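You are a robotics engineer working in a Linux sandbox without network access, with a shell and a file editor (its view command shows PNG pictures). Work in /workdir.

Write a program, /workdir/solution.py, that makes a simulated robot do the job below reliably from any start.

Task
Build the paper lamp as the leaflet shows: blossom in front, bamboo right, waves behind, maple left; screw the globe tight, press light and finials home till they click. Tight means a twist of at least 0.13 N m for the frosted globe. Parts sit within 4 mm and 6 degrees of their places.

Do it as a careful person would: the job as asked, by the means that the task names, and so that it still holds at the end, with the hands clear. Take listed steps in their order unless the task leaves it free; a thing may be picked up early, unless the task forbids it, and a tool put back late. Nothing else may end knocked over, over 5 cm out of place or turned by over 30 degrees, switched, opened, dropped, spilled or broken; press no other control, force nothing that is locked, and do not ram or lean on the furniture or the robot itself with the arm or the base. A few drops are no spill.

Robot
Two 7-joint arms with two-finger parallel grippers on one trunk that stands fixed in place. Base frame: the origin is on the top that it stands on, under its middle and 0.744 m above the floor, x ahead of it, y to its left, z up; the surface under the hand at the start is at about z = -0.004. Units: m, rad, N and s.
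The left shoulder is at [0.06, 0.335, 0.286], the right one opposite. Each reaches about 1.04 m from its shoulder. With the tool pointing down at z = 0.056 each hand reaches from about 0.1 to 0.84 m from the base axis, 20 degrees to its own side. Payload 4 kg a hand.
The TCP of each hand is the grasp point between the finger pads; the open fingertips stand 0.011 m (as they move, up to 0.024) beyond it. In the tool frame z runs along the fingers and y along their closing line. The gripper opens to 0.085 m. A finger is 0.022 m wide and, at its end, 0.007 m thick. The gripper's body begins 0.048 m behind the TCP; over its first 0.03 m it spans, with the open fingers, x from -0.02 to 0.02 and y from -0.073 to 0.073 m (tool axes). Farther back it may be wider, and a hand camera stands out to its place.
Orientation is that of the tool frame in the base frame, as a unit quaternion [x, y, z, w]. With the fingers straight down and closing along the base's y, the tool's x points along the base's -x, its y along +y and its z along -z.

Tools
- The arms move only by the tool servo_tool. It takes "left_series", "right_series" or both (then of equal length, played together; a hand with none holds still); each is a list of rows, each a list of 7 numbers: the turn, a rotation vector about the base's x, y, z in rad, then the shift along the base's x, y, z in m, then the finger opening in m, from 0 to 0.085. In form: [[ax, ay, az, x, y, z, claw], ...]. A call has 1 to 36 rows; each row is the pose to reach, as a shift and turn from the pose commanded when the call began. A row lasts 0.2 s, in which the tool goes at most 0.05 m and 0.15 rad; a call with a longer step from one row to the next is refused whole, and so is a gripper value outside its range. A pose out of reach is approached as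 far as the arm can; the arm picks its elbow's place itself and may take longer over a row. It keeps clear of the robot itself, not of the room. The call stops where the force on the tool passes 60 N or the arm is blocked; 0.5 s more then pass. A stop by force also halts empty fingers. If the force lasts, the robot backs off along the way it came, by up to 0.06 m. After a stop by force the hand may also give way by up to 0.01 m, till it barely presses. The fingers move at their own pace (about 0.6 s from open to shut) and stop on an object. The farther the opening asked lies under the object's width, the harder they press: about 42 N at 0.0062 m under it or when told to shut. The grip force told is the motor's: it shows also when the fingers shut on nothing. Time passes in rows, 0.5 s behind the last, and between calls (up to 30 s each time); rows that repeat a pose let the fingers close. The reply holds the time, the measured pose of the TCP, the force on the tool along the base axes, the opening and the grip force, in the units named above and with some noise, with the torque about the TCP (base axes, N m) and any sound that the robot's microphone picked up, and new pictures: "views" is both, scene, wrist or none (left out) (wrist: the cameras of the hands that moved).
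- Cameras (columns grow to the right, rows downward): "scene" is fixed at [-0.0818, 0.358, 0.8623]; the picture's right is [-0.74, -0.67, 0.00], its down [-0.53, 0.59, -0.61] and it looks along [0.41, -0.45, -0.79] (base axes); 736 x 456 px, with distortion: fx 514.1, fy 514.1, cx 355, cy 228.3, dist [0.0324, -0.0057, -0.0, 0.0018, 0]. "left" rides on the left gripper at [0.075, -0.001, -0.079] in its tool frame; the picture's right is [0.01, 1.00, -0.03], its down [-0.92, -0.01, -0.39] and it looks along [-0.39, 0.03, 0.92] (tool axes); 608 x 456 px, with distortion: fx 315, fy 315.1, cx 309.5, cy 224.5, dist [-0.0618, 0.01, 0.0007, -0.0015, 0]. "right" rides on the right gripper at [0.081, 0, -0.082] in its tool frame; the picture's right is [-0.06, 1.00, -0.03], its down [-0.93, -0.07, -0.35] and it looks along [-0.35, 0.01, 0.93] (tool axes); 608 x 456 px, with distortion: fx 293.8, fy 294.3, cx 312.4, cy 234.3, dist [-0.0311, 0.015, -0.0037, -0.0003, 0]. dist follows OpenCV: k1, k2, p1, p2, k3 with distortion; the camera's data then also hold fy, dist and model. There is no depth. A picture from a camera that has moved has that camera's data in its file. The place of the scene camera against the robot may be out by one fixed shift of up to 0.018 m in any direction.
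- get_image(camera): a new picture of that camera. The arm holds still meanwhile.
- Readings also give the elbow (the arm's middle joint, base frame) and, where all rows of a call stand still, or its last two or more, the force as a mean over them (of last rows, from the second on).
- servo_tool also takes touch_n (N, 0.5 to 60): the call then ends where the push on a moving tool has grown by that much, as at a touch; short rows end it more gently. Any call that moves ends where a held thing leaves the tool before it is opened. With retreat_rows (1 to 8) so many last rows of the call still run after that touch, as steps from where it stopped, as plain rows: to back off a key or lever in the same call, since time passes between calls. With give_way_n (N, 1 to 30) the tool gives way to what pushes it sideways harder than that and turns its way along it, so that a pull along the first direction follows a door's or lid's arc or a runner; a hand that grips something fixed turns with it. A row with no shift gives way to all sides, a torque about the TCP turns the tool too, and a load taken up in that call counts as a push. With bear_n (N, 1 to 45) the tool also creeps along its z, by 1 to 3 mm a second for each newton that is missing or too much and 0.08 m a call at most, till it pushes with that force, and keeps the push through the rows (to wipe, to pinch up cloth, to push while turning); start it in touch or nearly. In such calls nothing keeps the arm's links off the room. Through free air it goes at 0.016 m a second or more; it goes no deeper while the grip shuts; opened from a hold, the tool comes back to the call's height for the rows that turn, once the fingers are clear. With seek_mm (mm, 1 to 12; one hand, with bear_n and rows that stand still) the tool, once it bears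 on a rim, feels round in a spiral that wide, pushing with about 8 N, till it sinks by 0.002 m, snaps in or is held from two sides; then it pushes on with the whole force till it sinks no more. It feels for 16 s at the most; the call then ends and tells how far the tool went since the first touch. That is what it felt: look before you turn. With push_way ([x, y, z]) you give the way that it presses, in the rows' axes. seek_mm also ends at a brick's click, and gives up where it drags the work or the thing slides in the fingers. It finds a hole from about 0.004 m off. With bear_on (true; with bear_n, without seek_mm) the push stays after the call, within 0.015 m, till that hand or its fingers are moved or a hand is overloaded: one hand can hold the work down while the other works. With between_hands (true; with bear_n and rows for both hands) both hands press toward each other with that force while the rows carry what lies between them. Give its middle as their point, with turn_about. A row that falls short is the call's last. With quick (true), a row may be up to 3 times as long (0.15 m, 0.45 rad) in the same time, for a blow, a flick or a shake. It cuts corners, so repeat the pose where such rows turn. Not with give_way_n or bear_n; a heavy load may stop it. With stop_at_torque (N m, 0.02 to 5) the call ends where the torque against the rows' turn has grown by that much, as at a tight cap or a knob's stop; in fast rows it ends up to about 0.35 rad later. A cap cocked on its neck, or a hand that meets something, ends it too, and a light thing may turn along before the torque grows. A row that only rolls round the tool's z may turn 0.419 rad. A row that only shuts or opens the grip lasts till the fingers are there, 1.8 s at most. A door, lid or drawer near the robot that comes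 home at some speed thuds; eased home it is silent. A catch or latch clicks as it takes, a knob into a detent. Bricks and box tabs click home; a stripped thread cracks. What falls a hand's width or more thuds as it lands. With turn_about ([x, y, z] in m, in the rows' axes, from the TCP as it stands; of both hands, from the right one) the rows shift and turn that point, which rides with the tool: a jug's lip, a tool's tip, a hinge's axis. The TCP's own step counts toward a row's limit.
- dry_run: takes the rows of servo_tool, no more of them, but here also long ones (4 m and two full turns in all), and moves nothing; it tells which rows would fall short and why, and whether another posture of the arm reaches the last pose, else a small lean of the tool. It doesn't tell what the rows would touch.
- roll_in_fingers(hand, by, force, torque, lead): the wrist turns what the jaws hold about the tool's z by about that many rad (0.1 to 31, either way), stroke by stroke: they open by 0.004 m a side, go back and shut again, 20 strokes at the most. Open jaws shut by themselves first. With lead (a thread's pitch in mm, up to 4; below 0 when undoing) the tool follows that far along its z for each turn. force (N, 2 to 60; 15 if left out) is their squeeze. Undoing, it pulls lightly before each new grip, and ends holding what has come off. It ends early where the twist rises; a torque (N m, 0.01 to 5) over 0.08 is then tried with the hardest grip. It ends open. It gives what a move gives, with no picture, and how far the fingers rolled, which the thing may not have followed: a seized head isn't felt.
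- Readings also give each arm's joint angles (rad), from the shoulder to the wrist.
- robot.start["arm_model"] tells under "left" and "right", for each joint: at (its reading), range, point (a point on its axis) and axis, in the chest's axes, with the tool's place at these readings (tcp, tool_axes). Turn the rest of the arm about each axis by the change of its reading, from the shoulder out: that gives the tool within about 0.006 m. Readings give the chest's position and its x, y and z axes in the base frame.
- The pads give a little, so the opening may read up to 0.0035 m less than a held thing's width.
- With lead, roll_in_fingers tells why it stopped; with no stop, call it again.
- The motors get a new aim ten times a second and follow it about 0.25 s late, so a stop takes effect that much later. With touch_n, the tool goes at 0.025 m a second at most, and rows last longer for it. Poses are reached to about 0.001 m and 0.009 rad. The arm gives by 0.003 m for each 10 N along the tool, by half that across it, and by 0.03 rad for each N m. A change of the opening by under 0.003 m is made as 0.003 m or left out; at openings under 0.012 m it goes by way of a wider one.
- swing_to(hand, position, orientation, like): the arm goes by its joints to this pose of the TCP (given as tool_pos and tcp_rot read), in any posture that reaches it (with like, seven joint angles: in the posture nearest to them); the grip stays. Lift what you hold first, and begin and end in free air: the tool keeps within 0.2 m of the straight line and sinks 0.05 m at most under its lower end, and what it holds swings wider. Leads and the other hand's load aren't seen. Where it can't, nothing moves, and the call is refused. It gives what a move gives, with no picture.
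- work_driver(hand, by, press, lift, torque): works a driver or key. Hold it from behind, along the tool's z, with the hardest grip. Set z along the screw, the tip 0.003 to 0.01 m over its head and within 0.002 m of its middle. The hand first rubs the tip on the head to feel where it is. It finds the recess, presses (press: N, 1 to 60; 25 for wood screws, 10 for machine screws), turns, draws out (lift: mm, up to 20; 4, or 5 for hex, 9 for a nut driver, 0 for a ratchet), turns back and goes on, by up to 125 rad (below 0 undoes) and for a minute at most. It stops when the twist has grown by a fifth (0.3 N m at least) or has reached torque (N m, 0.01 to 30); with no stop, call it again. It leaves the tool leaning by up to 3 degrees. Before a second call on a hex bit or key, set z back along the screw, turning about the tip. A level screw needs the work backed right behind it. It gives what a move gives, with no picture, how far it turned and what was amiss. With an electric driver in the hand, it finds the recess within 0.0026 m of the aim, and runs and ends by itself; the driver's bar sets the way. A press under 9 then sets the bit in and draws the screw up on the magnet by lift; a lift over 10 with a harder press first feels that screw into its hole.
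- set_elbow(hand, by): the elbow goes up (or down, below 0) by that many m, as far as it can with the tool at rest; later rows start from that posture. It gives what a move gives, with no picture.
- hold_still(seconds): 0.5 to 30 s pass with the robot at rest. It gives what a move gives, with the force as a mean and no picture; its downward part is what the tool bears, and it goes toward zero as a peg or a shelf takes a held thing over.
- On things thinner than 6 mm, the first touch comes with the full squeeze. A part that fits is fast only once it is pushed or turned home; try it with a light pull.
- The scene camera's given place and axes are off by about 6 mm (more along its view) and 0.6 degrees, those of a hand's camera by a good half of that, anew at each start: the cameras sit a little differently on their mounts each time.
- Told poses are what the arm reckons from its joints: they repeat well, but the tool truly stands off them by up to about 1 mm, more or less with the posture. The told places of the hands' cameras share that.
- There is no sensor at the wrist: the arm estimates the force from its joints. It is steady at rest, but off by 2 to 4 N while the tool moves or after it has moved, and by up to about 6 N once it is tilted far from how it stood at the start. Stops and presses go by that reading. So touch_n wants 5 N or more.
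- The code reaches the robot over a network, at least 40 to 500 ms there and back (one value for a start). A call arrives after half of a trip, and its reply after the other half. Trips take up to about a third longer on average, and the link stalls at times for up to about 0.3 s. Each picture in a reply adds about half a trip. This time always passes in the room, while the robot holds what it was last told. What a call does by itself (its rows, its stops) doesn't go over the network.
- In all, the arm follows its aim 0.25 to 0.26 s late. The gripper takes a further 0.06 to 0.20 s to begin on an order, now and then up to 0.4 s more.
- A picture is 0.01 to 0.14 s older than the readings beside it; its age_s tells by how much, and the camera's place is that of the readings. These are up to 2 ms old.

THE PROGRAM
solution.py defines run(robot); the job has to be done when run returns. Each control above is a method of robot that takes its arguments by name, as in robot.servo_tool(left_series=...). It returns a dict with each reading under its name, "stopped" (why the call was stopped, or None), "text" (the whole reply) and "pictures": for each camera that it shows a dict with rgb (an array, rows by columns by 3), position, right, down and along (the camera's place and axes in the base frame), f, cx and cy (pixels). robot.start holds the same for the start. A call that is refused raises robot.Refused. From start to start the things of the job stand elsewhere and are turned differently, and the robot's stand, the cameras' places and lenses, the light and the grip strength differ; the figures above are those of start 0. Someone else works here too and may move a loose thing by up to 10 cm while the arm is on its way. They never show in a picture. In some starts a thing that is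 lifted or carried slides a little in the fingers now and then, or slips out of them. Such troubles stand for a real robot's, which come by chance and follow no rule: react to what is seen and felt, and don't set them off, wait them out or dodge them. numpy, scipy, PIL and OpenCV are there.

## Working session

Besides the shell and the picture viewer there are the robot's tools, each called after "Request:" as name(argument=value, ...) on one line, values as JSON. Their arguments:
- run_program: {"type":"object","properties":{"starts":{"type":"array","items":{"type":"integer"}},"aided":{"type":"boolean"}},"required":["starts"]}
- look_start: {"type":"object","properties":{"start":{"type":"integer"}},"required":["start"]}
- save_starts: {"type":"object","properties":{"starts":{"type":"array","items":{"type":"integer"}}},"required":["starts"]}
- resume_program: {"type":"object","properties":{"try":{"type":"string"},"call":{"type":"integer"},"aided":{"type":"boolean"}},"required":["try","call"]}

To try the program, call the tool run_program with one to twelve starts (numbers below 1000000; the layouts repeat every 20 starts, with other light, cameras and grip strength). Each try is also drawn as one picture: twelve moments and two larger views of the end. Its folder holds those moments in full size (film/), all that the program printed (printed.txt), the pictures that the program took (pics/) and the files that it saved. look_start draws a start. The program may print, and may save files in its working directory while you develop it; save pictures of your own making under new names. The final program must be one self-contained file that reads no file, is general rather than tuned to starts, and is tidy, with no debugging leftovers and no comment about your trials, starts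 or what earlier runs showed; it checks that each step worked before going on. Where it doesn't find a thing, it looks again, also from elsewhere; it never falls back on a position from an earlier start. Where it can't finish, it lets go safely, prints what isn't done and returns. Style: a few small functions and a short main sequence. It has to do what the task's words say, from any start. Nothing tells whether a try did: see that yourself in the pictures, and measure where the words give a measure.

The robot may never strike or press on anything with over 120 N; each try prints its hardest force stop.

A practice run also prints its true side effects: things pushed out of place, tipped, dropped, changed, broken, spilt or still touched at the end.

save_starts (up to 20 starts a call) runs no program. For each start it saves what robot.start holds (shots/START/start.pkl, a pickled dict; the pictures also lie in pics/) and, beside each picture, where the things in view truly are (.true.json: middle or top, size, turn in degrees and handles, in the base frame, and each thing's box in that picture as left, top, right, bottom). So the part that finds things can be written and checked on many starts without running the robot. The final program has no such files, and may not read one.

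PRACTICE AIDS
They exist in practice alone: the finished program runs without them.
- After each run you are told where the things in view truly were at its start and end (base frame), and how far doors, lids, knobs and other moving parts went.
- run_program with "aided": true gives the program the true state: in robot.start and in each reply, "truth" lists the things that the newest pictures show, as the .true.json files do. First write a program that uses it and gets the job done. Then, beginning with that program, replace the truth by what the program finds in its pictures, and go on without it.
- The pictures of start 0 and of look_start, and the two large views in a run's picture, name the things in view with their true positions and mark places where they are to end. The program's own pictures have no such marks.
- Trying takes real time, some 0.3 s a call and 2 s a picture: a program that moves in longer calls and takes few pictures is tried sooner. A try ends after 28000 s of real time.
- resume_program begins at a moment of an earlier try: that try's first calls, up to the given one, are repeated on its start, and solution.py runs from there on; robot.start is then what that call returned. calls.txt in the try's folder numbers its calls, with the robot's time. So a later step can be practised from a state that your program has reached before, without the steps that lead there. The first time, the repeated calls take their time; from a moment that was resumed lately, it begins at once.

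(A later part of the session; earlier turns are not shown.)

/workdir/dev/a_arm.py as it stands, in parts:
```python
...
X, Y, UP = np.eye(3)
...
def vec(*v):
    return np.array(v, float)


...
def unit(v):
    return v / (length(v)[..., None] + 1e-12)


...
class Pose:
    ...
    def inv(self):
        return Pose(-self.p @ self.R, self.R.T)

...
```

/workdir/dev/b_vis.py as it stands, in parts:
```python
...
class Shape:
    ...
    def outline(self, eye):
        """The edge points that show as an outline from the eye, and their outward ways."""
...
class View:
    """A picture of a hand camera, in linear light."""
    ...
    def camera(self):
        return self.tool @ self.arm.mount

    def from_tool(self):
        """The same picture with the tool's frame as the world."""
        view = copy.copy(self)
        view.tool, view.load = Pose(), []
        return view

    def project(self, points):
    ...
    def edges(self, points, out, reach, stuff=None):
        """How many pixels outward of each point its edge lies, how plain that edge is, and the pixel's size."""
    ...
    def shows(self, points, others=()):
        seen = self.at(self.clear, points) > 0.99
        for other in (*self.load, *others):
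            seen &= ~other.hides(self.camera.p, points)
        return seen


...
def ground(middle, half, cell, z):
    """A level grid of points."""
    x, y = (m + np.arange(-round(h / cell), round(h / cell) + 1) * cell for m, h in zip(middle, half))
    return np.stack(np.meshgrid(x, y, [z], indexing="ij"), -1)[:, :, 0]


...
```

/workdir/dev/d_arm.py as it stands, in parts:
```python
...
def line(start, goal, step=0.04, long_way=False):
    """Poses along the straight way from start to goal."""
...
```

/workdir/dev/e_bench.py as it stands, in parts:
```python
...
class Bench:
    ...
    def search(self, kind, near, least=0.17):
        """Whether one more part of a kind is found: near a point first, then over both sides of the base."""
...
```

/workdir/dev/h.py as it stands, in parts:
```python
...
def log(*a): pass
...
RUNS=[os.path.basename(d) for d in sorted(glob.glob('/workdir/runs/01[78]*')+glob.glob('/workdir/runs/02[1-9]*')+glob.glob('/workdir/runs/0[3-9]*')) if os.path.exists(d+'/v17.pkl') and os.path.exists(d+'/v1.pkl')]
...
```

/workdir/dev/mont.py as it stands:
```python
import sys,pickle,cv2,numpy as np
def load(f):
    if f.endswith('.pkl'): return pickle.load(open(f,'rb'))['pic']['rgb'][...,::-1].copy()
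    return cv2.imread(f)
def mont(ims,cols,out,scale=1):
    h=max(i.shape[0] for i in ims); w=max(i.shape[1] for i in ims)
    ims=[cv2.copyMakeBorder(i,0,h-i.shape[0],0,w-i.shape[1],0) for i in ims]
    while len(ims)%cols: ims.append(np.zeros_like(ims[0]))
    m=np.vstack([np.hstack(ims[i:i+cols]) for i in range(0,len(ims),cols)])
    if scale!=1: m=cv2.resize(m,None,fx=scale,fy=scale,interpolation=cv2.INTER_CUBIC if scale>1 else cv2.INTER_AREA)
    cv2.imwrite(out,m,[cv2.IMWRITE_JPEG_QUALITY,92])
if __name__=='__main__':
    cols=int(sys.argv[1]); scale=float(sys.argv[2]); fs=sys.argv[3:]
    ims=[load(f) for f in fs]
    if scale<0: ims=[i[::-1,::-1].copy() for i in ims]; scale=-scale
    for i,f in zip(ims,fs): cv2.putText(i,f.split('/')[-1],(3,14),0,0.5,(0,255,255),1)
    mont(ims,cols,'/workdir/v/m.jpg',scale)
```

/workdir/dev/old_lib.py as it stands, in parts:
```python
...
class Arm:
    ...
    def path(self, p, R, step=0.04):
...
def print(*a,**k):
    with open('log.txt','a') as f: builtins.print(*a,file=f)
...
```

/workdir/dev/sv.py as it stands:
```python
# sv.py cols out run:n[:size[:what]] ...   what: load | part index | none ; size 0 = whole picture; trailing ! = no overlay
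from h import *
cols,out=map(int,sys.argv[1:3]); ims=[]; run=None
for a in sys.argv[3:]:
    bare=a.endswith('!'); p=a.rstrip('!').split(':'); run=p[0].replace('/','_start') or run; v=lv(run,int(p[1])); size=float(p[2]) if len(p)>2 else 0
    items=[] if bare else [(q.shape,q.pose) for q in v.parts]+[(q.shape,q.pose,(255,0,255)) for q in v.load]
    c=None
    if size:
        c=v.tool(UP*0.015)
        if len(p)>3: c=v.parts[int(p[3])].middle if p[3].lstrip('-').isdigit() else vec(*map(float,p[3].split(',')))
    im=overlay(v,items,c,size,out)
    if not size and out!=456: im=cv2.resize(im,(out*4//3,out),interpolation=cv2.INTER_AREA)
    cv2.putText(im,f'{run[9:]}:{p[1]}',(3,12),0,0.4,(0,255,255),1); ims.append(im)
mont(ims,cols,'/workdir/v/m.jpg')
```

View /workdir/v/m.jpg

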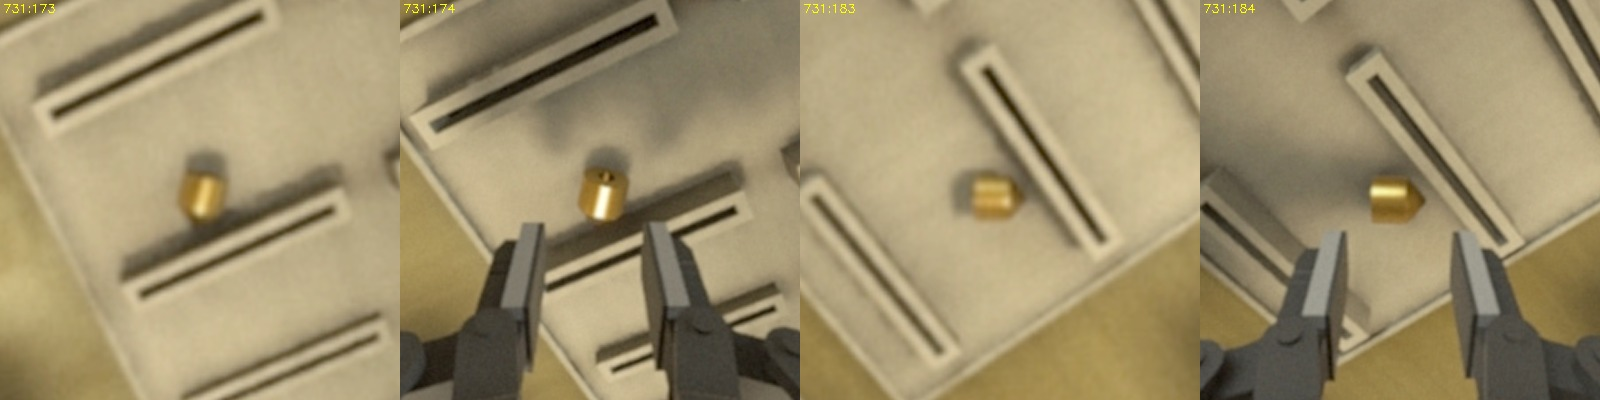

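```bash
cd /workdir/dev; ./lg 037/735 | awk '/STEP.*panel/{p=1} p' | grep -v swing | cut -c1-150 | head -100
```

```text
918 #116 STEP ('panel', 'blossom')
918 #116 PLAN panel [.422 -.422 .047] 1.766 right [.0 .0 -1.0] .000 -> [.331 -.102 .056]
931 #118 refit panel .522 [-.260 .001 .061] .529 [-.236 .024 .074] True err[-.4 -.1 1.3]
934 #119 refit panel .568 [.121 .188 .031] .566 [.135 .217 .028] True err[-.0 .1 1.3]
939 #119   grip .004 [-.310 -.604 -.018] [.9 1.0 1.6]
946 #120   base .393 [-.323 .014 .015] err[-.3 .1 1.0] -12.688
947 #121   base .418 [.482 -.178 .029] err[.1 -.1 1.0] -12.640
947 #121   load panel [.000 .000 .000] err[.3 -.2 1.1]
956 #121   board None [-.3 .6 -20.2]
960 #121   board .098 [.3 -.1 -95.8]
961 #121    > r [.332 -.103 .144] F [-.4 1.1 .7] TOUCH
961 #121   lower [.7 -.2 .5]
967 #123   base .455 [-.249 -.090 .029] err[-.1 -.2 1.0] -12.680
967 #123 BUILT panel [.567 .516 .473 .383] [-.124 -.321 .406] err[-.0 .4 .9] cpu 55.218
967 #123 STATE 8 call 461
967 #123 STEP ('panel', 'bamboo')
967 #123 PLAN panel [.503 -.413 .047] 2.091 right [.0 .0 -1.0] .000 -> [.367 -.160 .056]
972 #125 refit panel .569 [-.192 .105 -.101] .574 [-.068 .170 -.223] True err[-.3 -.6 1.3]
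974 #126 refit panel .619 [.014 .160 -.134] .619 [.057 .251 -.270] True err[-.1 -.6 1.2]
979 #126   grip .004 [.047 -.103 .152] [1.8 1.8 1.6]
997 #127   base .441 [.158 .475 .005] err[.0 .3 1.0] -12.639
999 #128   base .454 [-.089 -.249 -.003] err[-.0 .0 1.0] -12.598
999 #128   load panel [-.0 .0 3.5] err[-.4 -.3 6.9] tilt1
1007 #128   board None [-.6 .5 -20.2]
1011 #128    > r [.368 -.159 .150] F [.7 1.0 1.6] TOUCH
1011 #128   board .098 [.2 .3 -93.3]
1012 #128    > r [.368 -.159 .150] F [1.1 2.0 1.7] TOUCH
1012 #128   lower [.4 1.0 2.9]
1018 #130   base .431 [.067 -.215 .029] err[.0 -.2 1.1] -12.509
1018 #130 BUILT panel [.519 .401 .342 .328] [.176 -.349 .222] err[-.4 -.1 .9] cpu 56.170
1018 #130 STATE 7 call 488
1018 #130 STEP ('panel', 'waves')
1018 #130 PLAN panel [.408 -.303 .047] 1.706 right [.0 .0 -1.0] .000 -> [.425 -.124 .056]
1035 #132 refit panel .539 [-.380 -.202 .021] .540 [-.439 -.238 .030] True err[-.1 -.5 1.4]
1037 #133 refit panel .612 [-.391 -.191 .117] .612 [-.429 -.227 .188] True err[-.1 -.5 1.5]
1043 #133   grip .004 [-.207 -.217 .143] [.2 1.1 1.1]
1049 #134   base .410 [-.139 .160 .003] err[-.1 -.0 1.1] -12.825
1050 #135   base .417 [-.136 .067 .003] err[-.2 .1 1.1] -12.762
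1050 #135   load panel [-.499 .000 .501] err[-.1 -.4 1.4]
1058 #135   board None [-.4 .6 -19.9]
1062 #135    > r [.426 -.124 .150] F [.4 -.4 1.2] TOUCH
1062 #135   board .098 [1.6 .0 -89.1]
1064 #135    > r [.426 -.124 .150] F [.3 .9 .9] TOUCH
1064 #135   lower [1.9 .4 7.3]
1064 #135 RETRY the panel did not bear where it should
1067 #136   base .396 [.092 -.232 .000] err[-.2 -.2 1.1] -12.704
1068 #137   base .409 [-.023 .130 .025] err[-.2 -.0 1.1] -12.728
1068 #137   load panel [.5 .0 7.0] err[.2 .0 7.6]
1077 #137   board None [.0 .3 -20.6]
1081 #137   board .098 [.4 .7 -96.2]
1082 #137    > r [.426 -.124 .150] F [.4 .0 1.2] TOUCH
1082 #137   lower [1.3 .5 .3]
1088 #139   base .421 [.539 -.035 .064] err[.4 -.1 1.2] -12.731
1088 #139 BUILT panel [.578 .463 .380 .369] [.171 -.281 .274] err[.3 .3 1.0] cpu 57.469
1088 #139 STATE 6 call 524
1088 #139 STEP ('panel', 'maple')
1088 #139 PLAN panel [.489 -.294 .047] 1.992 right [.0 .0 -1.0] .000 -> [.389 -.066 .056]
1092 #141 refit panel .574 [-.437 -.286 .187] .577 [-.345 -.269 .328] True err[.0 -.4 1.4]
1095 #142 refit panel .644 [-.434 -.231 .284] .647 [-.375 -.249 .440] True err[.0 -.3 1.5]
1100 #142   grip .004 [-.433 .114 -.061] [2.8 1.7 .5]
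1119 #143   base .389 [-.411 .264 .022] err[-.1 .2 1.2] -12.769
1120 #144   base .396 [.110 -.046 .053] err[.1 .1 1.2] -12.758
1120 #144   load panel [2.0 .0 4.0] err[-1.6 .8 25.5]
1129 #144    > r [.387 -.064 .236] F [-4.8 1.5 4.8] TOUCH
1129 #144   board TOUCH
1129 #144 RETRY the panel caught on a post
1132 #145   base .429 [.057 -.042 .025] err[-.9 .1 1.3] -12.971
1133 #146   base .407 [.232 -.041 .068] err[-.7 .1 1.3] -12.955
1133 #146   load panel [-.001 .000 .500] err[-20.7 4.2 13.3] tilt24
1140 #146    > r [.383 -.066 .238] F [-2.5 2.0 6.6] TOUCH
1140 #146   board TOUCH
1140 #146 RETRY the panel caught on a post
1143 #147   base .434 [4.2 3.0 .0] err[-.4 .0 1.3] -16.065
1145 #148   base .418 [-.032 -.165 .045] err[-.5 -.1 1.4] -16.057
1145 #148   load panel [3.5 .0 7.5] err[-33.2 9.6 -.5] tilt47
1148 #148    > r [.394 -.062 .257] F [2.2 .8 2.6] TOUCH
1148 #148   board TOUCH
1148 #148 RETRY the panel caught on a post
1151 #149   base .410 [-.135 -.345 .012] err[-.6 -.5 1.4] -16.072
1153 #150   base .414 [.113 -.041 .013] err[-.5 -.5 1.4] -16.075
1153 #150   load panel [2.5 .0 5.5] err[-36.0 9.8 -7.6] tilt47
1156 #150    > r [.395 -.065 .261] F [1.0 .8 -1.5] TOUCH
1156 #150   board TOUCH
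1156 #150 RETRY the panel caught on a post
1159 #151   base .379 [.296 .475 .015] err[-.2 -.1 1.4] -16.318
1161 #152   base .400 [-.176 -.006 .002] err[-.4 -.1 1.4] -16.219
1161 #152   load panel [3.5 .0 15.5] err[-38.9 11.0 -13.0] tilt47
1166 #152    > r [.398 -.064 .274] F [.7 1.9 5.0] TOUCH
1166 #152   board TOUCH
1166 #152 RETRY the panel caught on a post
1166 #152 MISHAP the panel caught on a post
1166 #152 STEP ('panel', 'maple')
1182 #153   load panel [1.5 .0 7.5] err[4.8 -43.7 -28.5] tilt47
1186 #153    > r [.488 -.281 .122] F [-.3 2.5 .2] TOUCH
1190 #153 PLAN panel [.490 -.294 .042] 5.015 right [.0 .0 -1.0] .000 -> [.396 -.064 .057]
1194 #155 refit panel .134 [2.1 3.4 -.0] .413 [-8.7 81.3 -.4] True err[10.6 -77.7 -7.2] tilt70
1194 #155 MISHAP the panel lies differently
1194 #155 STEP ('panel', 'maple')
1194 #155 PLAN panel [.481 -.213 .041] 5.007 right [.0 .0 -1.0] .000 -> [.396 -.064 .057]
1198 #157 refit panel .341 [.434 .058 -.037] .347 [1.3 -3.6 -.1] True err[.3 .2 -7.6] tilt70
```

```bash
cd /workdir/dev; grep -n "60 N\|force" ../runs/037_start738/log.txt | grep -v "force on the tool changed" | cut -c1-300 | head; ./lg 037/738 | grep -B14 -A6 "STOP.*force" | cut -c1-170 | head -50
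```

```text
49:211 #27    > r [0.335 -0.075 0.091] F [0.100 -0.100 0.300] heard: snap|stops so far: 1, the hardest at 60 N|stopped in row 5 (right hand): the force on the tool passed its limit at 60 N (the readings are from after the stop); the commanded pose is now the measured one
51:212 #27    > r [0.334 -0.075 0.235] F [-0.7 0.3 -0.3] stops so far: 1, the hardest at 60 N
55:218 #27    > r [0.300 0.162 0.235] F [-0.3 -0.4 -0.8] stops so far: 1, the hardest at 60 N
57:221 #28    > r [0.299 0.163 0.073] F [0.1 1.1 -0.7] stops so far: 1, the hardest at 60 N
59:222 #29    > r [0.301 0.161 0.069] F [0.4 1.2 0.3] stops so far: 1, the hardest at 60 N
60:225 #29    > r [0.301 0.160 0.034] F [-0.1 1.0 0.9] stops so far: 1, the hardest at 60 N
61:226 #29    > r [0.301 0.160 0.034] F [-0.1 1.1 1.2] stops so far: 1, the hardest at 60 N
63:228 #29    > r [0.301 0.160 0.059] F [-1.1 0.5 -0.1] stops so far: 1, the hardest at 60 N
64:230 #29    > r [0.301 0.160 0.261] F [-0.2 1.5 0.1] stops so far: 1, the hardest at 60 N
65:231 #29    > r [0.300 0.160 0.311] F [0.7 2.1 0.0] stops so far: 1, the hardest at 60 N
155 #20 swing [1.2 .6 .2 1.1 .7 1.4 -1.6] [-.8 .0 .0 1.5 .0 1.7 2.5]
174 #22 refit light .442 [3.0 -.3 .3] .445 [3.0 -.3 .4] True err[2.6 .2 .2]
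177 #23 refit light .385 [2.9 -.6 .6] .391 [3.0 -.6 1.1] True err[2.4 -.1 .6]
183 #23   grip .036 [.015 -.022 .328] [.4 .7 2.7]
188 #24   base .619 [2.3 1.2 .0] err[1.4 1.0 -.7] 10.926
190 #25   base .569 [-.327 -.455 .073] err[1.1 .6 -.6] 10.860
190 #25   load light [-1.0 .0 -1.0] err[1.9 .3 -.7]
194 #25   sink 0 [.000 .000] [.7 .2 -5.4]
196 #25    > r [.335 -.075 .066] F [.1 .2 -1.1] TOUCH
196 #25   lower [1.1 -.0 6.6]
197 #25   press 25 [334.9 -76.1 64.2] [.1 -.4 25.0] False
204 #27   base .676 [.488 .301 .055] err[1.6 .9 -.5] 10.927
204 #27 BUILT light [.633 .693 .696 .277] [-1.2 -.7 1.3] err[1.6 .9 -5.8] cpu 63.997
210 #27    > r [.335 -.075 .097] F [.100 .600 .000] TOUCH
211 #27    > r [.335 -.075 .091] F [.100 -.100 .300] heard: snap|stops so far: 1, the hardest at 60 N|STOP the force on the tool passed its limit at 60 N (the readings ar
211 #27   press 36 [334.5 -75.4 91.3] [.100 -.100 .300] True
212 #27    > r [.334 -.075 .235] F [-.7 .3 -.3] stops so far: 1, the hardest at 60 N
212 #27 STATE 18 call 96
212 #27 STEP ('globe', 0)
212 #27 PLAN globe [.306 .162 .022] 20.383 right [-.9 .0 -.5] .000 -> [.180 .050 .004]
218 #27    > r [.300 .162 .235] F [-.3 -.4 -.8] stops so far: 1, the hardest at 60 N
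```

```bash
cd /workdir/dev; python sv.py 3 456 037/735:121 037/735:128 037/735:137 037/735:143! 037/735:144 037/735:146; cat t_slide.py; sed -n 1,89p x_dbg.py
```

```text
from h import *
def terr(v,part):
    T=[t for t in v.truth if part.kind.name in t['name']]
    if not T: return None
    e=min((part.middle-t['centre'] for t in T),key=length); return e if length(e)<0.03 else None
for run in sys.argv[1:]:
    run=run.replace('/','_start'); prev=None
    for n in range(1,400):
        f=f'/workdir/runs/{run}/v{n}.pkl'
        if not os.path.exists(f): break
        if not pickle.load(open(f,'rb'))['load']: prev=None; continue
        v=lv(run,n)
        if prev:
            e=terr(v,v.load[0]); e=-e@v.tool.R*1000 if e is not None else np.zeros(3); s=slide(v.arm.load,[v,prev])*1000
            print(run[9:],n,v.arm.load.kind.name,'true %.1f %.1f est %.1f %.1f'%(e[0],e[2],s[0],s[2]))
        prev=v


import pickle, time
cv2.setNumThreads(1)
np.set_printoptions(precision=3, suppress=True, linewidth=200)
DBG = dict(time=0, truth=[], n=0, bench=None)
def _f(a):
    if isinstance(a, (float, np.floating)): return f"{a:.3f}"
    if isinstance(a, np.ndarray): return "[" + " ".join(f"{x:.3f}" if np.abs(a).max() < 0.7 else f"{x:.1f}" for x in a.ravel()) + "]"
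    return str(a)
def log(*a):
    with open("log.txt", "a") as f: print(f"{DBG['time']:.0f} #{DBG['n']}", *map(_f, a), file=f)
def dbg_read(arm):
    r = arm.reply; DBG["time"] = r["time"]
    extra = [l for l in r["text"].split("\n") if not l.startswith(("left", "right", "chest", "time"))]
    if extra and r["time"] > 0: log("   >", arm.side[0], arm.tool.p, "F", arm.force, "|".join(extra)[:260])
def dbg_err(part):
    T = [t for t in DBG["truth"] if part.kind.name in t["name"]]
    if not T: return "-"
    t = min(T, key=lambda t: length(part.middle - t["centre"]))
    return "err" + _f((part.middle - t["centre"]) * 1000) + (f" tilt{t['tilt']}" if t["tilt"] else "")
def _look(self):
    r = self.robot.get_image(camera=self.side); pic = r["pictures"][self.side]
    DBG["truth"] = r.get("truth") or []; DBG["n"] += 1; B = DBG["bench"]
    P = lambda p: (p.kind.name, p.pose.p, p.pose.R)
    jpg = cv2.imencode(".jpg", pic["rgb"][..., ::-1], [cv2.IMWRITE_JPEG_QUALITY, 97, cv2.IMWRITE_JPEG_SAMPLING_FACTOR, cv2.IMWRITE_JPEG_SAMPLING_FACTOR_444])[1]
    pickle.dump(dict(pic=dict(pic, rgb=None), jpg=jpg, p=self.tool.p, R=self.tool.R, w=self.width, q=self.q, truth=DBG["truth"], side=self.side,
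                     mount=(self.mount.p, self.mount.R), wood=self.wood, scale=B.scale, load=self.load and P(self.load),
                     parts=[P(p) for p in B.others() if p], nbuilt=len(B.built)), open(f"v{DBG['n']}.pkl", "wb"))
    return View(self, pic)
Arm.look = _look
_init = Bench.__init__
def _binit(self, robot): _init(self, robot); DBG["bench"] = self
Bench.__init__ = _binit
def dbg_others(bench, views):
    out = []
    for p in bench.loose:
        o = bench.others(p)
        if views[0].shows(p.pose(p.shape.points[::7]), o).mean() > 0.8: out.append(f"{p.kind.name[:3]}{settle(p, views, o).score / p.score:.1f}")
    log("  others", *out)
def dbg_built(bench, arm, part):
    v = arm.look(); s = fit(part, [v], (0.002, 0.002, 0.002, 0.01, 0.01, 0.01), bench.others(part))
    log("BUILT", part.kind.name, s.score, (s.middle - part.middle) * 1000, dbg_err(part), "cpu", time.process_time())
def dbg_load(arm, views):
    b = arm.load; vs = [v.from_tool() for v in views]
    n = fit(b, vs, (0.0003, 0.0003, 0.0003, 0.001, 0.001, 0.001), reaches=(3, 2))
    s = fit(b, vs, (0.002, 0.0005, 0.002, 0.005, 0.05, 0.005), reaches=(10, 6, 3, 2))
    log("  load", b.kind.name, n.score, s.score, (s.pose.p - b.pose.p) * 1000, rotvec(s.pose.R @ b.pose.R.T)[1], dbg_err(Part(b.kind, held(arm))), "w", float(arm.width))
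def dbg_twist(arm):
    arm.fingers(0); arm.rows([[0, 0, -0.03 * i, 0, 0, 0] for i in range(1, 5)]); a = arm.reply[arm.side + "_moment"][2]
    arm.fingers(arm.width + 0.012); return a - arm.reply[arm.side + "_moment"][2]
def dbg_end(bench):
    for arm in bench.arms:
        if arm not in bench.parked:
            arm.look(); log("END", [(t["name"][-5:], t["centre"], t["tilt"]) for t in DBG["truth"] if t["tilt"] > 4])
def dbg_built(bench, views, part):
    o = bench.others(part)
    s = [fit(Part(part.kind, part.pose + UP * z), views, (0.0005, 0.0005, 0.0005, 0.002, 0.002, 0.002), o, (3, 2)) for z in (0, 0.004, 0.008, 0.02)]
    log("BUILT", part.kind.name, np.array([x.score for x in s]), (s[0].middle - part.middle) * 1000, dbg_err(part), "cpu", time.process_time())
class Quit(Mishap): pass
def dbg_slip(bench, m):
    if "slipped" in str(m): dbg_end(bench)
class Counting:
    def __init__(s, r):
        stub = dict(position=[0, 0, 0], right=X, down=Y, along=UP)
        s.r, s.start = r, dict(r.start, pictures={"left": stub, "right": stub, **r.start["pictures"]})
    def __getattr__(s, k):
        if k not in ("start", "Refused"): DBG["calls"] = DBG.get("calls", 0) + 1
        return getattr(s.r, k)
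def dbg_state(bench, steps):
    P = lambda p: (p.kind.name, p.pose.p, p.pose.R, p.score, getattr(p, "ink", None))
    log("STATE", len(steps), "call", DBG["calls"])
    pickle.dump(dict(steps=len(steps), scale=bench.scale, base=P(bench.base), loose=[P(p) for p in bench.loose], built={k: P(p) for k, p in bench.built.items()}, holders=[P(p) for p in bench.holders], calls=DBG["calls"], n=DBG["n"],
                     arms=[(a.mount.p, a.mount.R, a.wood, a.opening, a in bench.parked) for a in bench.arms]), open(f"state{len(steps)}.pkl", "wb"))
RESUME = None
def dbg_resume(bench, steps):
    if not RESUME: return
    import base64, io
    d = pickle.loads(base64.b64decode(RESUME[0])); m = np.load(io.BytesIO(base64.b64decode(RESUME[1]))); open("maps.npz", "wb").write(base64.b64decode(RESUME[1]))
    bench.scale = d["scale"]; bench.kinds = K = kit_kinds(bench.scale); bench.grain = m["grain"].astype(np.float32); bench.area = m["area"]; DBG["calls"] = d["calls"]; DBG["n"] = d["n"]
    def mk(p):
        q = Part(K[p[0]], Pose(p[1], p[2]), p[3]); q.ink = p[4]; return q
    bench.base = mk(d["base"]); bench.holders = [mk(p) for p in d.get("holders", [])]; bench.loose = [mk(p) for p in d["loose"]]; bench.built = {k: mk(p) for k, p in d["built"].items()}
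    for a, (p, R, wood, opening, parked) in zip(bench.arms, d["arms"]):
        a.mount, a.wood, a.opening = Pose(p, R), wood, opening
        if parked: bench.parked.append(a)
    del steps[:len(steps) - d["steps"]]; bench.survey = lambda: None
_run = run
def run(robot): _run(Counting(robot))
```

View /workdir/v/m.jpg

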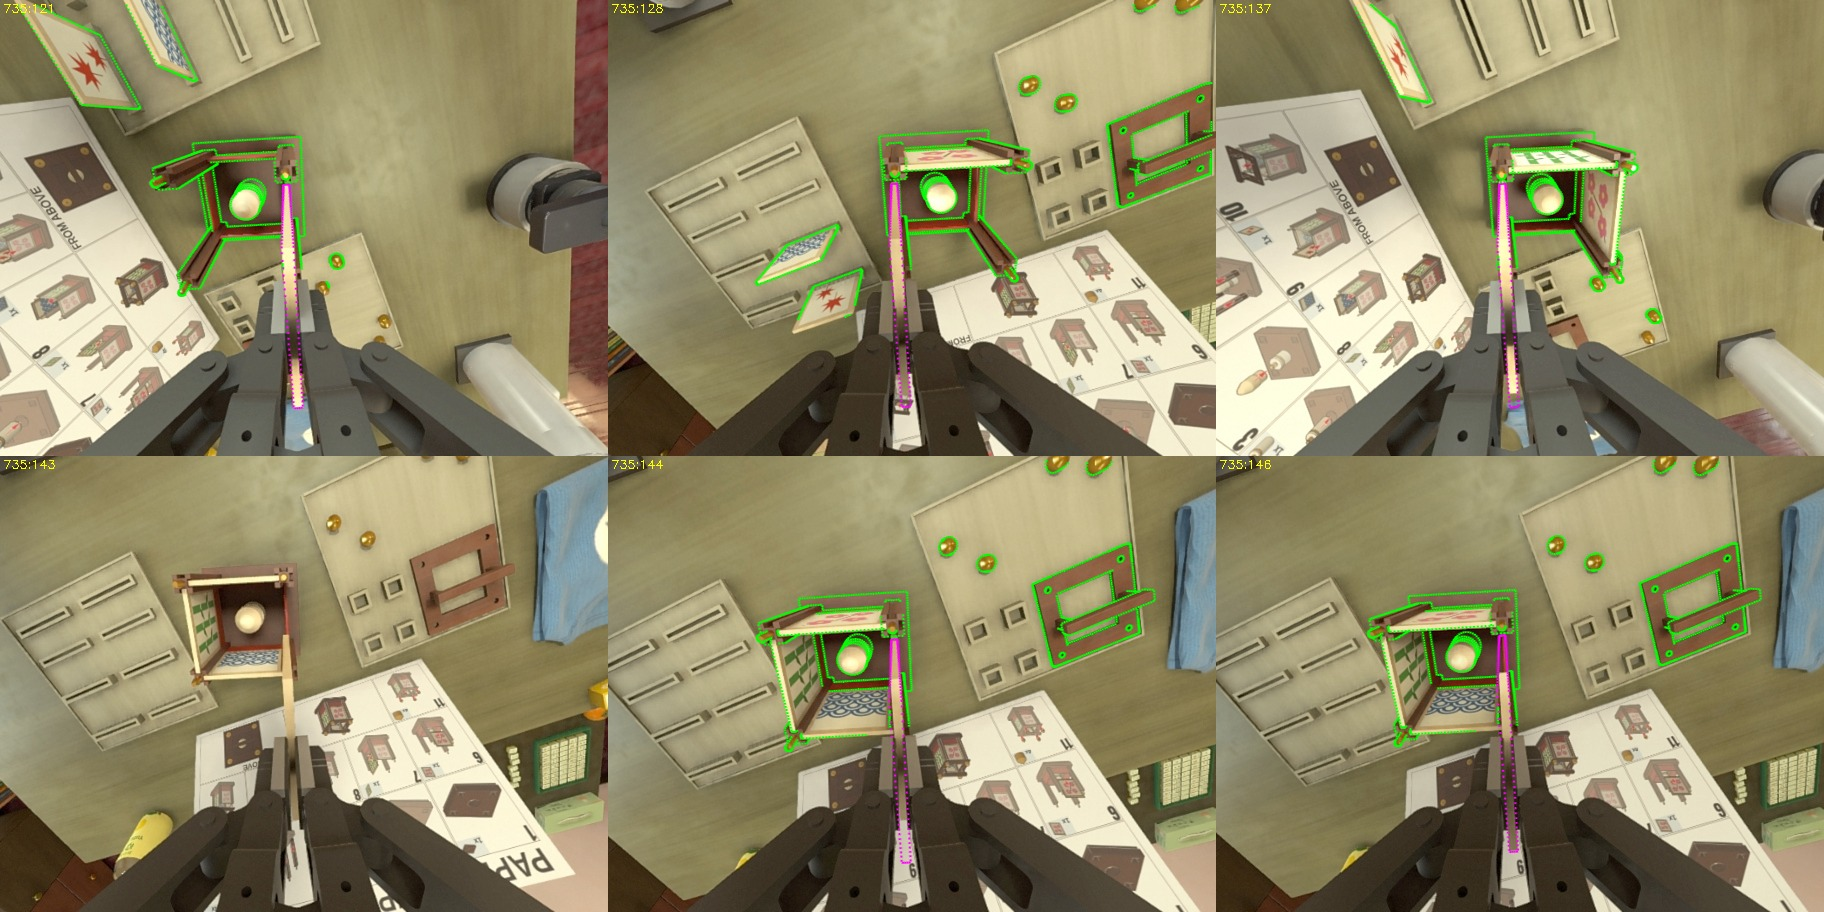

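```bash
cd /workdir/dev; cat > t_slide.py <<'E'
# collect (views, true slide) for all loads -> /tmp/slides.pkl ; evaluate estimator
from h import *
import re
cv2.setNumThreads(1)
if not os.path.exists('/tmp/slides.pkl') or 'new' in sys.argv:
    D=[]
    for run in [r for r in RUNS if r[:3]>='021']:
        last=None; fresh=False
        for l in open(f'../runs/{run}/log.txt'):
            if '  grip' in l: fresh=True
            m=re.search(r'#(\d+)   load (\w+) \[(.*?)\] err\[(.*?)\]( tilt(\d+))?',l)
            if m and int(m[6] or 0)<5 and '  base' in last:
                D.append((run,int(m[1]),m[2],vec(*map(float,m[3].split())),vec(*map(float,m[4].split()))-vec(*map(float,re.search(r'err\[(.*?)\]',last+'err[0 0 0]')[1].split())),fresh))
            if m: fresh=False
            last=l
    pickle.dump(D,open('/tmp/slides.pkl','wb'))
D=pickle.load(open('/tmp/slides.pkl','rb'))
if __name__=='__main__':
  for k in ('light','globe','post','slat','panel','frame'):
    d=[x for x in D if x[2]==k and x[5]]
    print(k,len(d),' '.join(f"{x[0][1:3]}/{x[0][9:]}#{x[1]}:{x[4][2]:.0f}({x[3][2]:.0f})" for x in d if x[4][2]>2.5 or x[3][2]>2.5))
E
python t_slide.py new; cat /tmp/b0.txt /tmp/b1.txt
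```

```text
light 44 28/508#19:2(4)
globe 44 28/517#40:3(2) 28/518#35:3(2) 29/603#40:6(5) 31/705#36:3(2) 31/728#34:3(4) 37/735#40:4(2)
post 176 28/319#83:2(4) 28/407#60:2(3) 28/407#67:2(4) 28/501#71:9(9) 28/508#82:0(5) 28/517#72:4(0) 29/603#67:3(2) 29/609#59:2(3) 31/705#64:3(0) 31/706#58:3(1) 31/728#52:-0(3) 31/728#58:5(7) 37/731#56:3(3) 37/731#65:2(3)
slat 176 28/422#99:1(4) 28/422#110:2(5) 28/501#78:4(6) 29/514#85:-1(3) 29/609#106:6(7) 29/612#77:4(-0) 29/619#98:7(3) 37/735#93:3(4) 37/738#89:6(0) 37/738#105:3(2)
panel 176 28/319#140:4(4) 28/422#124:3(4) 28/508#163:12(8) 28/517#126:6(5) 28/518#123:13(14) 37/735#128:6(4) 37/735#144:24(4) 37/738#119:5(2) 37/739#128:4(4) 37/739#142:3(4) 37/740#117:3(3)
frame 42 29/609#141:3(0) 37/733#142:0(4) 37/738#142:5(3)
```

```bash
cd /workdir/dev; cat > t_tmp.py <<'E'
from t_slide import *
ims=[]
C=[x for x in D if x[2] in('slat','panel') and x[5] and (x[4][2]>3.5 or x[3][2]>3.5)]
for run,n,k,est,err,_ in C:
    col=[]
    for m in (n-1,n):
        v=lv(run,m); L=v.arm.load; w=v.from_tool(); s=L.shape.size
        ends=[w.project(L.pose(vec(a*s[0]/2,0,s[2]))) for a in(-1,1)]; far=int(np.argmax([e[1] for e in ends]))*2-1
        u=ends[(far+1)//2].astype(int)
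        im=(255*(cv2.copyMakeBorder(v.lens['rgb'][...,::-1].copy(),0,40,0,0,0)[u[1]-255:u[1]+25,u[0]-22:u[0]+18]/255.)**.7).astype(np.uint8)
        im=cv2.resize(im,None,fx=2,fy=2,interpolation=cv2.INTER_CUBIC)
        for z,c,x0 in((0,(255,0,255),0),(err[2]/1000,(0,255,0),70)):
            for P in (vec(far*s[0]/2,0,s[2]),vec(-far*s[0]/2,0,s[2]),vec(-far*s[0]/2,0,0)):
                y=int((w.project(L.pose(P)+UP*z)[1]-u[1]+255)*2); cv2.line(im,(x0,y),(x0+10,y),c,1)
        col.append(im)
    im=np.hstack(col); cv2.putText(im,f'{run[9:]}#{n} {err[2]:.0f}({est[2]:.0f})',(3,12),0,0.45,(0,255,255),1); ims.append(im)
mont(ims,9,'/workdir/v/m.jpg')
E
python t_tmp.py
```

```text
(no output)
```

View /workdir/v/m.jpg

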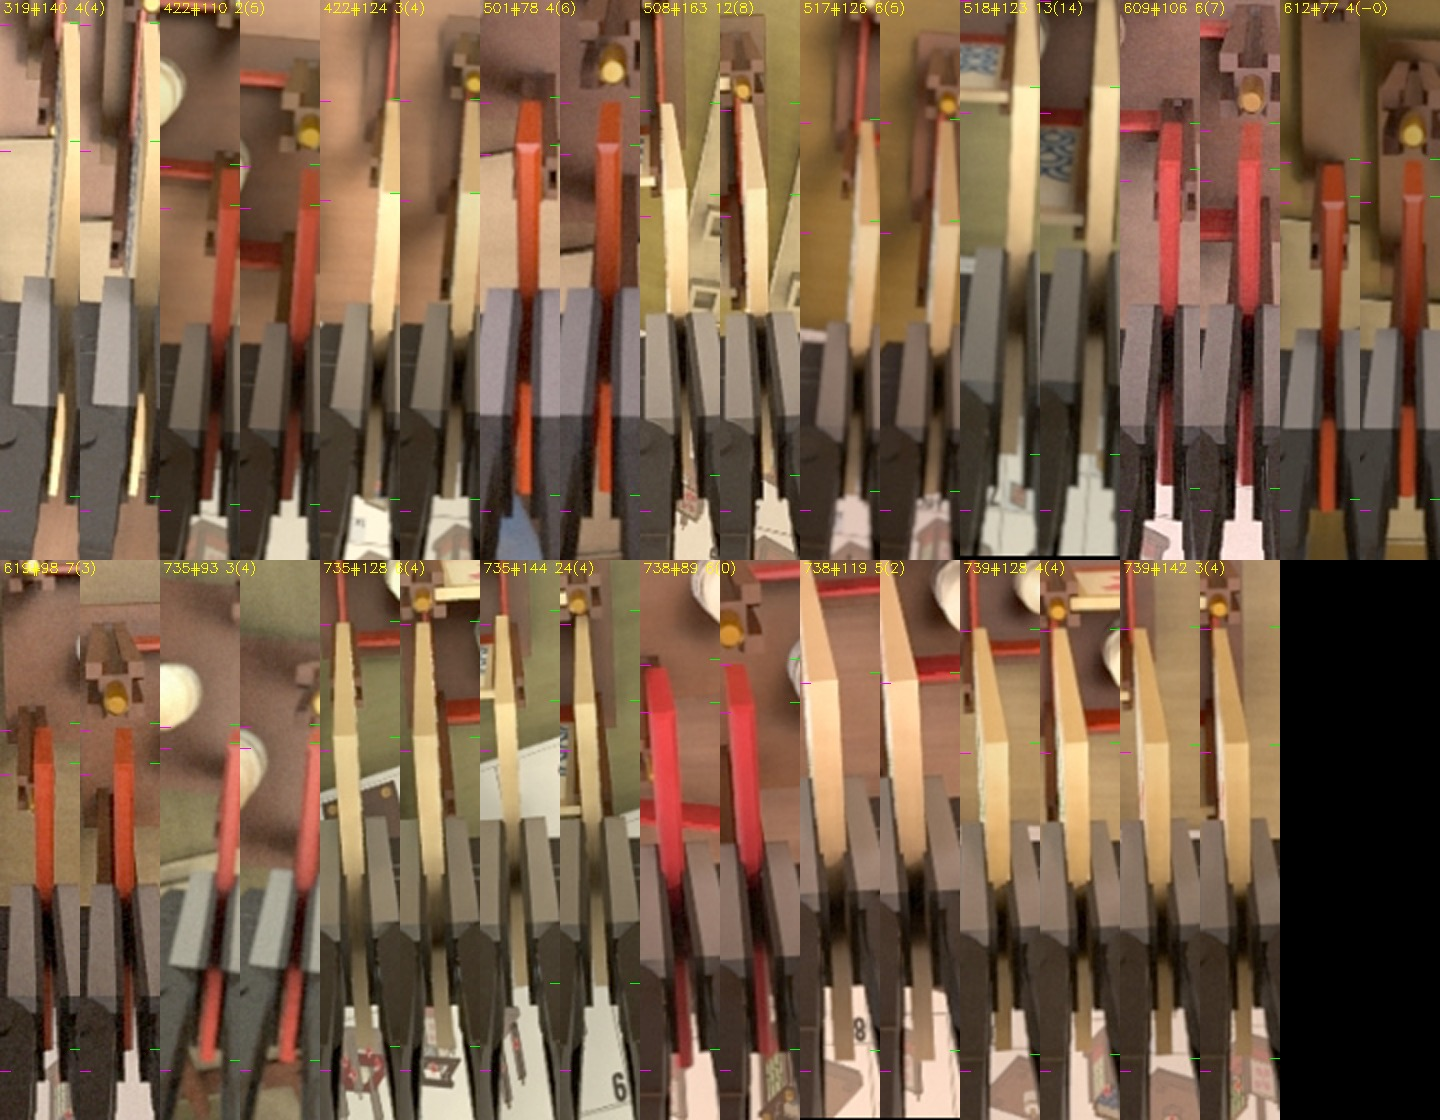

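```bash
cd /workdir/dev; pgrep -af t_brass; cat /tmp/b0.txt /tmp/b1.txt; cat > t_tmp.py <<'E'
import pickle,numpy as np
np.set_printoptions(precision=2,suppress=True,linewidth=200)
for tag in('old','new'):
    D=sum((pickle.load(open(f'/tmp/brass_{tag}_{i}.pkl','rb')) for i in(0,1)),[])
    print(tag,len(D))
    lo=sorted((min(d[1][:4]),d[0][1:3]+d[0][9:]) for d in D); print(' 4th',' '.join(f'{a:.2f}:{b}' for a,b in lo[:8]),'med %.2f'%lo[len(lo)//2][0])
    hi=sorted(((d[1][4],d[0][1:3]+d[0][9:]) for d in D),reverse=True); print(' 5th',' '.join(f'{a:.2f}:{b}' for a,b in hi[:8]))
    for i in(0,1):
        c=sorted((c[i],d[0][1:3]+d[0][9:]) for d in D for c in d[2]); print(' conf',' '.join(f'{a:.2f}:{b}' for a,b in c[:14]),'med %.2f'%c[len(c)//2][0])
    c=sorted((c,d[0][1:3]+d[0][9:]) for d in D for c in d[3]); print(' built',' '.join(f'{a:.2f}:{b}' for a,b in c[:10]),'med %.2f'%c[len(c)//2][0])
    o=np.array([d[4] for d in D if len(d[4])==3]); print(' oth',np.percentile(o,[0,10,50],axis=0).T.ravel())
E
python t_tmp.py
```

```text
old 84
 4th 0.04:37731 0.08:37737 0.25:25306 0.29:37734 0.32:25316 0.33:37738 0.34:31706 0.35:23311 med 0.49
 5th 0.18:25401 0.17:22301 0.15:28501 0.15:25318 0.14:22305 0.14:37730 0.13:29604 0.13:31728
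 conf 0.08:25306 0.09:28517 0.18:37734 0.21:22302 0.22:25306 0.23:22302 0.24:23307 0.27:23302 0.28:25302 0.28:25306 0.29:37732 0.30:29514 0.31:25306 0.32:37734 med 0.56
 conf 0.02:29605 0.02:28422 0.03:23300 0.03:29514 0.03:29613 0.04:23308 0.04:37732 0.15:25306 0.18:25306 0.18:37734 0.19:29612 0.20:22302 0.20:28319 0.20:28514 med 0.45
 built 0.05:22302 0.15:23308 0.17:29612 0.18:25316 0.19:29610 0.21:23315 0.21:25316 0.22:29514 0.23:25316 0.23:29619 med 0.39
 oth [0.49 0.54 0.61 0.26 0.37 0.48 0.35 0.45 0.55]
Traceback (most recent call last):
  File "/workdir/dev/t_tmp.py", line 4, in <module>
    D=sum((pickle.load(open(f'/tmp/brass_{tag}_{i}.pkl','rb')) for i in(0,1)),[])
  File "/workdir/dev/t_tmp.py", line 4, in <genexpr>
    D=sum((pickle.load(open(f'/tmp/brass_{tag}_{i}.pkl','rb')) for i in(0,1)),[])
                       ~~~~^^^^^^^^^^^^^^^^^^^^^^^^^^^^^^^^^^
FileNotFoundError: [Errno 2] No such file or directory: '/tmp/brass_new_0.pkl'
```

```bash
cd /workdir/dev; cp t_tmp.py t_brass2.py; cat > t_tmp.py <<'E'
from t_slide import *
steps = ground((0, 0.015), (0.004, 0.017), 0.0005, 0).reshape(-1, 3)[:, :2]
out=[]
for run,n,k,est,err,fresh in D:
    if not fresh: continue
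    views=[lv(run,n-1),lv(run,n)]; load=views[1].arm.load
    if not views[0].arm.load: continue
    way = unit(-views[0].tool.R[2] * (1, 0, 1)); shifts=steps @ [np.cross(Y, way), way]; S=[]
    for view in map(View.from_tool, views):
        score=np.zeros(len(steps))
        points, o = load.shape.outline(load.pose.inv(view.camera.p))
        points, o = load.pose(points), o @ load.pose.R.T
        telling = np.flatnonzero((np.abs(o[:, 1]) < 0.7) & view.shows(points))
        for i in telling[::1 + len(telling) // 40]:
            miss, plain, _ = view.edges(points[i] + shifts, o[i], 1.5)
            score = score + plain / (1 + miss**2)
        S.append(score)
    out.append((run,n,k,err,S))
pickle.dump((steps,out),open('/tmp/slidemaps.pkl','wb'))
E
time python t_tmp.py; python t_brass2.py | tail -7
```

```text
old 84
 4th 0.04:37731 0.08:37737 0.25:25306 0.29:37734 0.32:25316 0.33:37738 0.34:31706 0.35:23311 med 0.49
 5th 0.18:25401 0.17:22301 0.15:28501 0.15:25318 0.14:22305 0.14:37730 0.13:29604 0.13:31728
 conf 0.08:25306 0.09:28517 0.18:37734 0.21:22302 0.22:25306 0.23:22302 0.24:23307 0.27:23302 0.28:25302 0.28:25306 0.29:37732 0.30:29514 0.31:25306 0.32:37734 med 0.56
 conf 0.02:29605 0.02:28422 0.03:23300 0.03:29514 0.03:29613 0.04:23308 0.04:37732 0.15:25306 0.18:25306 0.18:37734 0.19:29612 0.20:22302 0.20:28319 0.20:28514 med 0.45
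 built 0.05:22302 0.15:23308 0.17:29612 0.18:25316 0.19:29610 0.21:23315 0.21:25316 0.22:29514 0.23:25316 0.23:29619 med 0.39
 oth [0.49 0.54 0.61 0.26 0.37 0.48 0.35 0.45 0.55]
real	1m12.554s
user	0m40.430s
sys	0m0.955s
Traceback (most recent call last):
  File "/workdir/dev/t_brass2.py", line 4, in <module>
    D=sum((pickle.load(open(f'/tmp/brass_{tag}_{i}.pkl','rb')) for i in(0,1)),[])
  File "/workdir/dev/t_brass2.py", line 4, in <genexpr>
    D=sum((pickle.load(open(f'/tmp/brass_{tag}_{i}.pkl','rb')) for i in(0,1)),[])
                       ~~~~^^^^^^^^^^^^^^^^^^^^^^^^^^^^^^^^^^
FileNotFoundError: [Errno 2] No such file or directory: '/tmp/brass_new_0.pkl'
```

```bash
cd /workdir/dev; cat > t_tmp.py <<'E'
import pickle,numpy as np
steps,D=pickle.load(open('/tmp/slidemaps.pkl','rb'))
L=lambda a:np.linalg.norm(a,axis=-1)
for w in (1,0.5,0.25,0):
  for pz,pw in ((0.025,2),(0.05,2),(0.06,1),(0.1,1)):
    bad=[]
    for run,n,k,err,S in D:
        s=(w*S[0]+S[1])/(1+(steps[:,0]/0.006)**2+np.abs(steps[:,1]/pz)**pw); e=steps[s.argmax()]*1000
        if abs(e[1]-err[2])>2.8: bad.append(f"{k[:2]}{run[9:]}#{n}:{err[2]:.0f}({e[1]:.0f})")
    print(w,pz,pw,len(bad),*bad[:12])
E
python t_tmp.py
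```

```text
1 0.025 2 24 sl422#81:-1(2) sl422#110:2(5) sl501#92:-1(2) po508#82:0(6) pa508#163:12(8) li514#21:-2(2) po517#72:4(0) po514#64:1(-2) sl514#85:-1(2) fi604#142:206(1) fi604#149:206(0) fr609#141:3(0)
1 0.05 2 26 sl422#81:-1(2) sl422#110:2(5) po501#71:9(12) sl501#92:-1(2) po508#82:0(6) pa508#163:12(8) li514#21:-2(2) po517#72:4(0) po514#64:1(-2) sl514#85:-1(2) fi604#142:206(1) fi604#149:206(0)
1 0.06 1 22 sl422#81:-1(2) sl422#110:2(5) po501#71:9(12) sl501#92:-1(2) po508#82:0(6) pa508#163:12(8) li514#21:-2(2) sl515#86:-1(1) po517#72:4(0) po514#64:1(-2) fi604#142:206(1) fi604#149:206(0)
1 0.1 1 24 sl422#81:-1(2) sl422#110:2(5) po501#71:9(12) sl501#92:-1(2) po508#82:0(6) pa508#163:12(8) li514#21:-2(2) sl515#86:-1(1) po517#72:4(0) po514#64:1(-2) fi604#142:206(1) fi604#149:206(0)
0.5 0.025 2 22 sl422#81:-1(2) sl422#110:2(5) po501#71:9(12) sl501#92:-1(2) po508#82:0(6) pa508#163:12(8) li514#21:-2(1) sl515#79:-2(1) po514#64:1(-2) po603#60:2(-2) fi604#142:206(1) fi604#149:206(0)
0.5 0.05 2 23 sl422#81:-1(2) sl422#110:2(5) po501#71:9(12) sl501#92:-1(2) po508#82:0(6) pa508#163:12(8) li514#21:-2(1) sl515#79:-2(1) po514#64:1(-2) po603#60:2(-2) fi604#142:206(1) fi604#149:206(0)
0.5 0.06 1 18 sl422#81:-1(2) sl422#110:2(5) po501#71:9(12) sl501#92:-1(2) pa508#163:12(8) li514#21:-2(1) sl515#79:-2(1) po517#72:4(0) fi604#142:206(1) fi604#149:206(0) fr609#141:3(0) sl612#88:2(-2)
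0.5 0.1 1 21 sl422#81:-1(2) sl422#110:2(5) po501#71:9(12) sl501#92:-1(2) po508#82:0(6) pa508#163:12(8) li514#21:-2(1) sl515#79:-2(1) po517#72:4(0) po514#64:1(-2) po603#60:2(-2) fi604#142:206(1)
0.25 0.025 2 20 sl422#110:2(5) po501#71:9(12) sl501#92:-1(2) pa508#163:12(8) li514#21:-2(1) sl515#79:-2(1) pa518#123:13(7) po603#60:2(-2) po604#51:1(-2) fi604#142:206(1) fi604#149:206(0) fr609#141:3(0)
0.25 0.05 2 22 sl422#99:1(4) sl422#110:2(5) po501#71:9(12) sl501#92:-1(2) po508#82:0(6) pa508#163:12(8) li514#21:-2(1) sl515#79:-2(1) po603#60:2(-2) po604#51:1(-2) fi604#142:206(1) fi604#149:206(0)
0.25 0.06 1 17 sl422#110:2(5) po501#71:9(12) sl501#92:-1(2) pa508#163:12(8) li514#21:-2(1) sl515#79:-2(1) pa517#126:6(0) po603#60:2(-2) fi604#142:206(1) fi604#149:206(0) fr609#141:3(0) sl619#98:7(3)
0.25 0.1 1 20 sl422#99:1(4) sl422#110:2(5) po501#71:9(12) sl501#92:-1(2) pa508#163:12(8) li514#21:-2(1) sl515#79:-2(1) pa517#126:6(0) po603#60:2(-2) po604#51:1(-2) fi604#142:206(1) fi604#149:206(0)
0 0.025 2 28 pa319#147:-1(2) sl407#107:0(3) sl422#99:1(4) sl422#110:2(5) po501#71:9(12) pa508#163:12(8) li514#21:-2(1) sl515#79:-2(1) pa518#123:13(7) po604#51:1(-2) fi604#142:206(1) fi604#149:206(0)
0 0.05 2 34 pa319#147:-1(2) sl407#107:0(3) po422#68:-0(22) sl422#99:1(4) sl422#110:2(5) po501#71:9(12) pa501#117:-0(4) pa508#163:12(8) li514#21:-2(1) sl515#79:-2(1) po604#51:1(-2) fi604#142:206(1)
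0 0.06 1 24 sl407#107:0(3) sl422#99:1(4) sl422#110:2(5) po501#71:9(12) pa508#163:12(8) li514#21:-2(1) sl515#79:-2(1) pa517#126:6(0) po604#51:1(-2) fi604#142:206(1) fi604#149:206(0) fr609#141:3(0)
0 0.1 1 28 pa319#147:-1(2) sl407#107:0(3) sl422#99:1(4) sl422#110:2(5) po501#71:9(12) pa508#163:12(8) li514#21:-2(1) sl515#79:-2(1) pa517#126:6(0) po604#51:1(-2) fi604#142:206(1) fi604#149:206(0)
```

```bash
cd /workdir/dev; sed -i 's/for w in (1,0.5,0.25,0)/for w in (1,0.6,0.4)/; s/((0.025,2),(0.05,2),(0.06,1),(0.1,1))/((0.06,1),(0.1,1))/; s/>2.8:/>3.4 and err[2]<50:/' t_tmp.py; cat >> t_tmp.py <<'E'
for run,n,k,err,S in D:
    if (run[9:],n) in (('735',144),('508',163)):
        for s in S: print(np.round(s.reshape(-1,len(set(steps[:,1].round(5)))).max(0)[::3],1))
E
python t_tmp.py
```

```text
1 0.06 1 6 po508#82:0(6) pa508#163:12(8) li514#21:-2(2) sl612#77:4(0) pa735#128:6(1) sl738#89:6(0)
1 0.1 1 6 po508#82:0(6) pa508#163:12(8) li514#21:-2(2) sl612#77:4(0) fr732#127:0(8) sl738#89:6(1)
0.6 0.06 1 3 pa508#163:12(8) sl612#77:4(0) sl738#89:6(0)
0.6 0.1 1 4 po508#82:0(6) pa508#163:12(8) fr732#127:0(8) sl738#89:6(-1)
0.4 0.06 1 2 pa517#126:6(0) sl738#89:6(-1)
0.4 0.1 1 3 po508#82:0(6) fr732#127:0(8) sl738#89:6(-1)
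[4.5 4.4 4.4 4.6 3.9 4.7 3.9 4.7 4.2 4.1 4.3 3.9 3.6 3.6 4.2 3.7 4.  3.7
 4.2 3.9 3.6 4.4 4.2]
[3.8 3.7 3.9 3.9 4.  4.7 4.2 5.1 4.9 4.2 5.1 4.4 4.2 4.2 3.9 4.2 4.2 3.8
 4.5 4.1 3.6 4.5 4.5]
[5.  3.8 4.8 3.7 5.1 4.3 4.  3.7 4.5 4.2 4.2 4.8 4.  5.2 4.3 4.2 4.6 4.2
 6.9 4.8 3.8 4.3 3.9]
[3.8 3.4 3.4 3.4 3.6 3.5 3.3 3.3 3.3 3.6 3.6 3.4 4.4 3.7 3.9 4.5 4.1 6.2
 5.3 6.  3.7 3.8 3.6]
```

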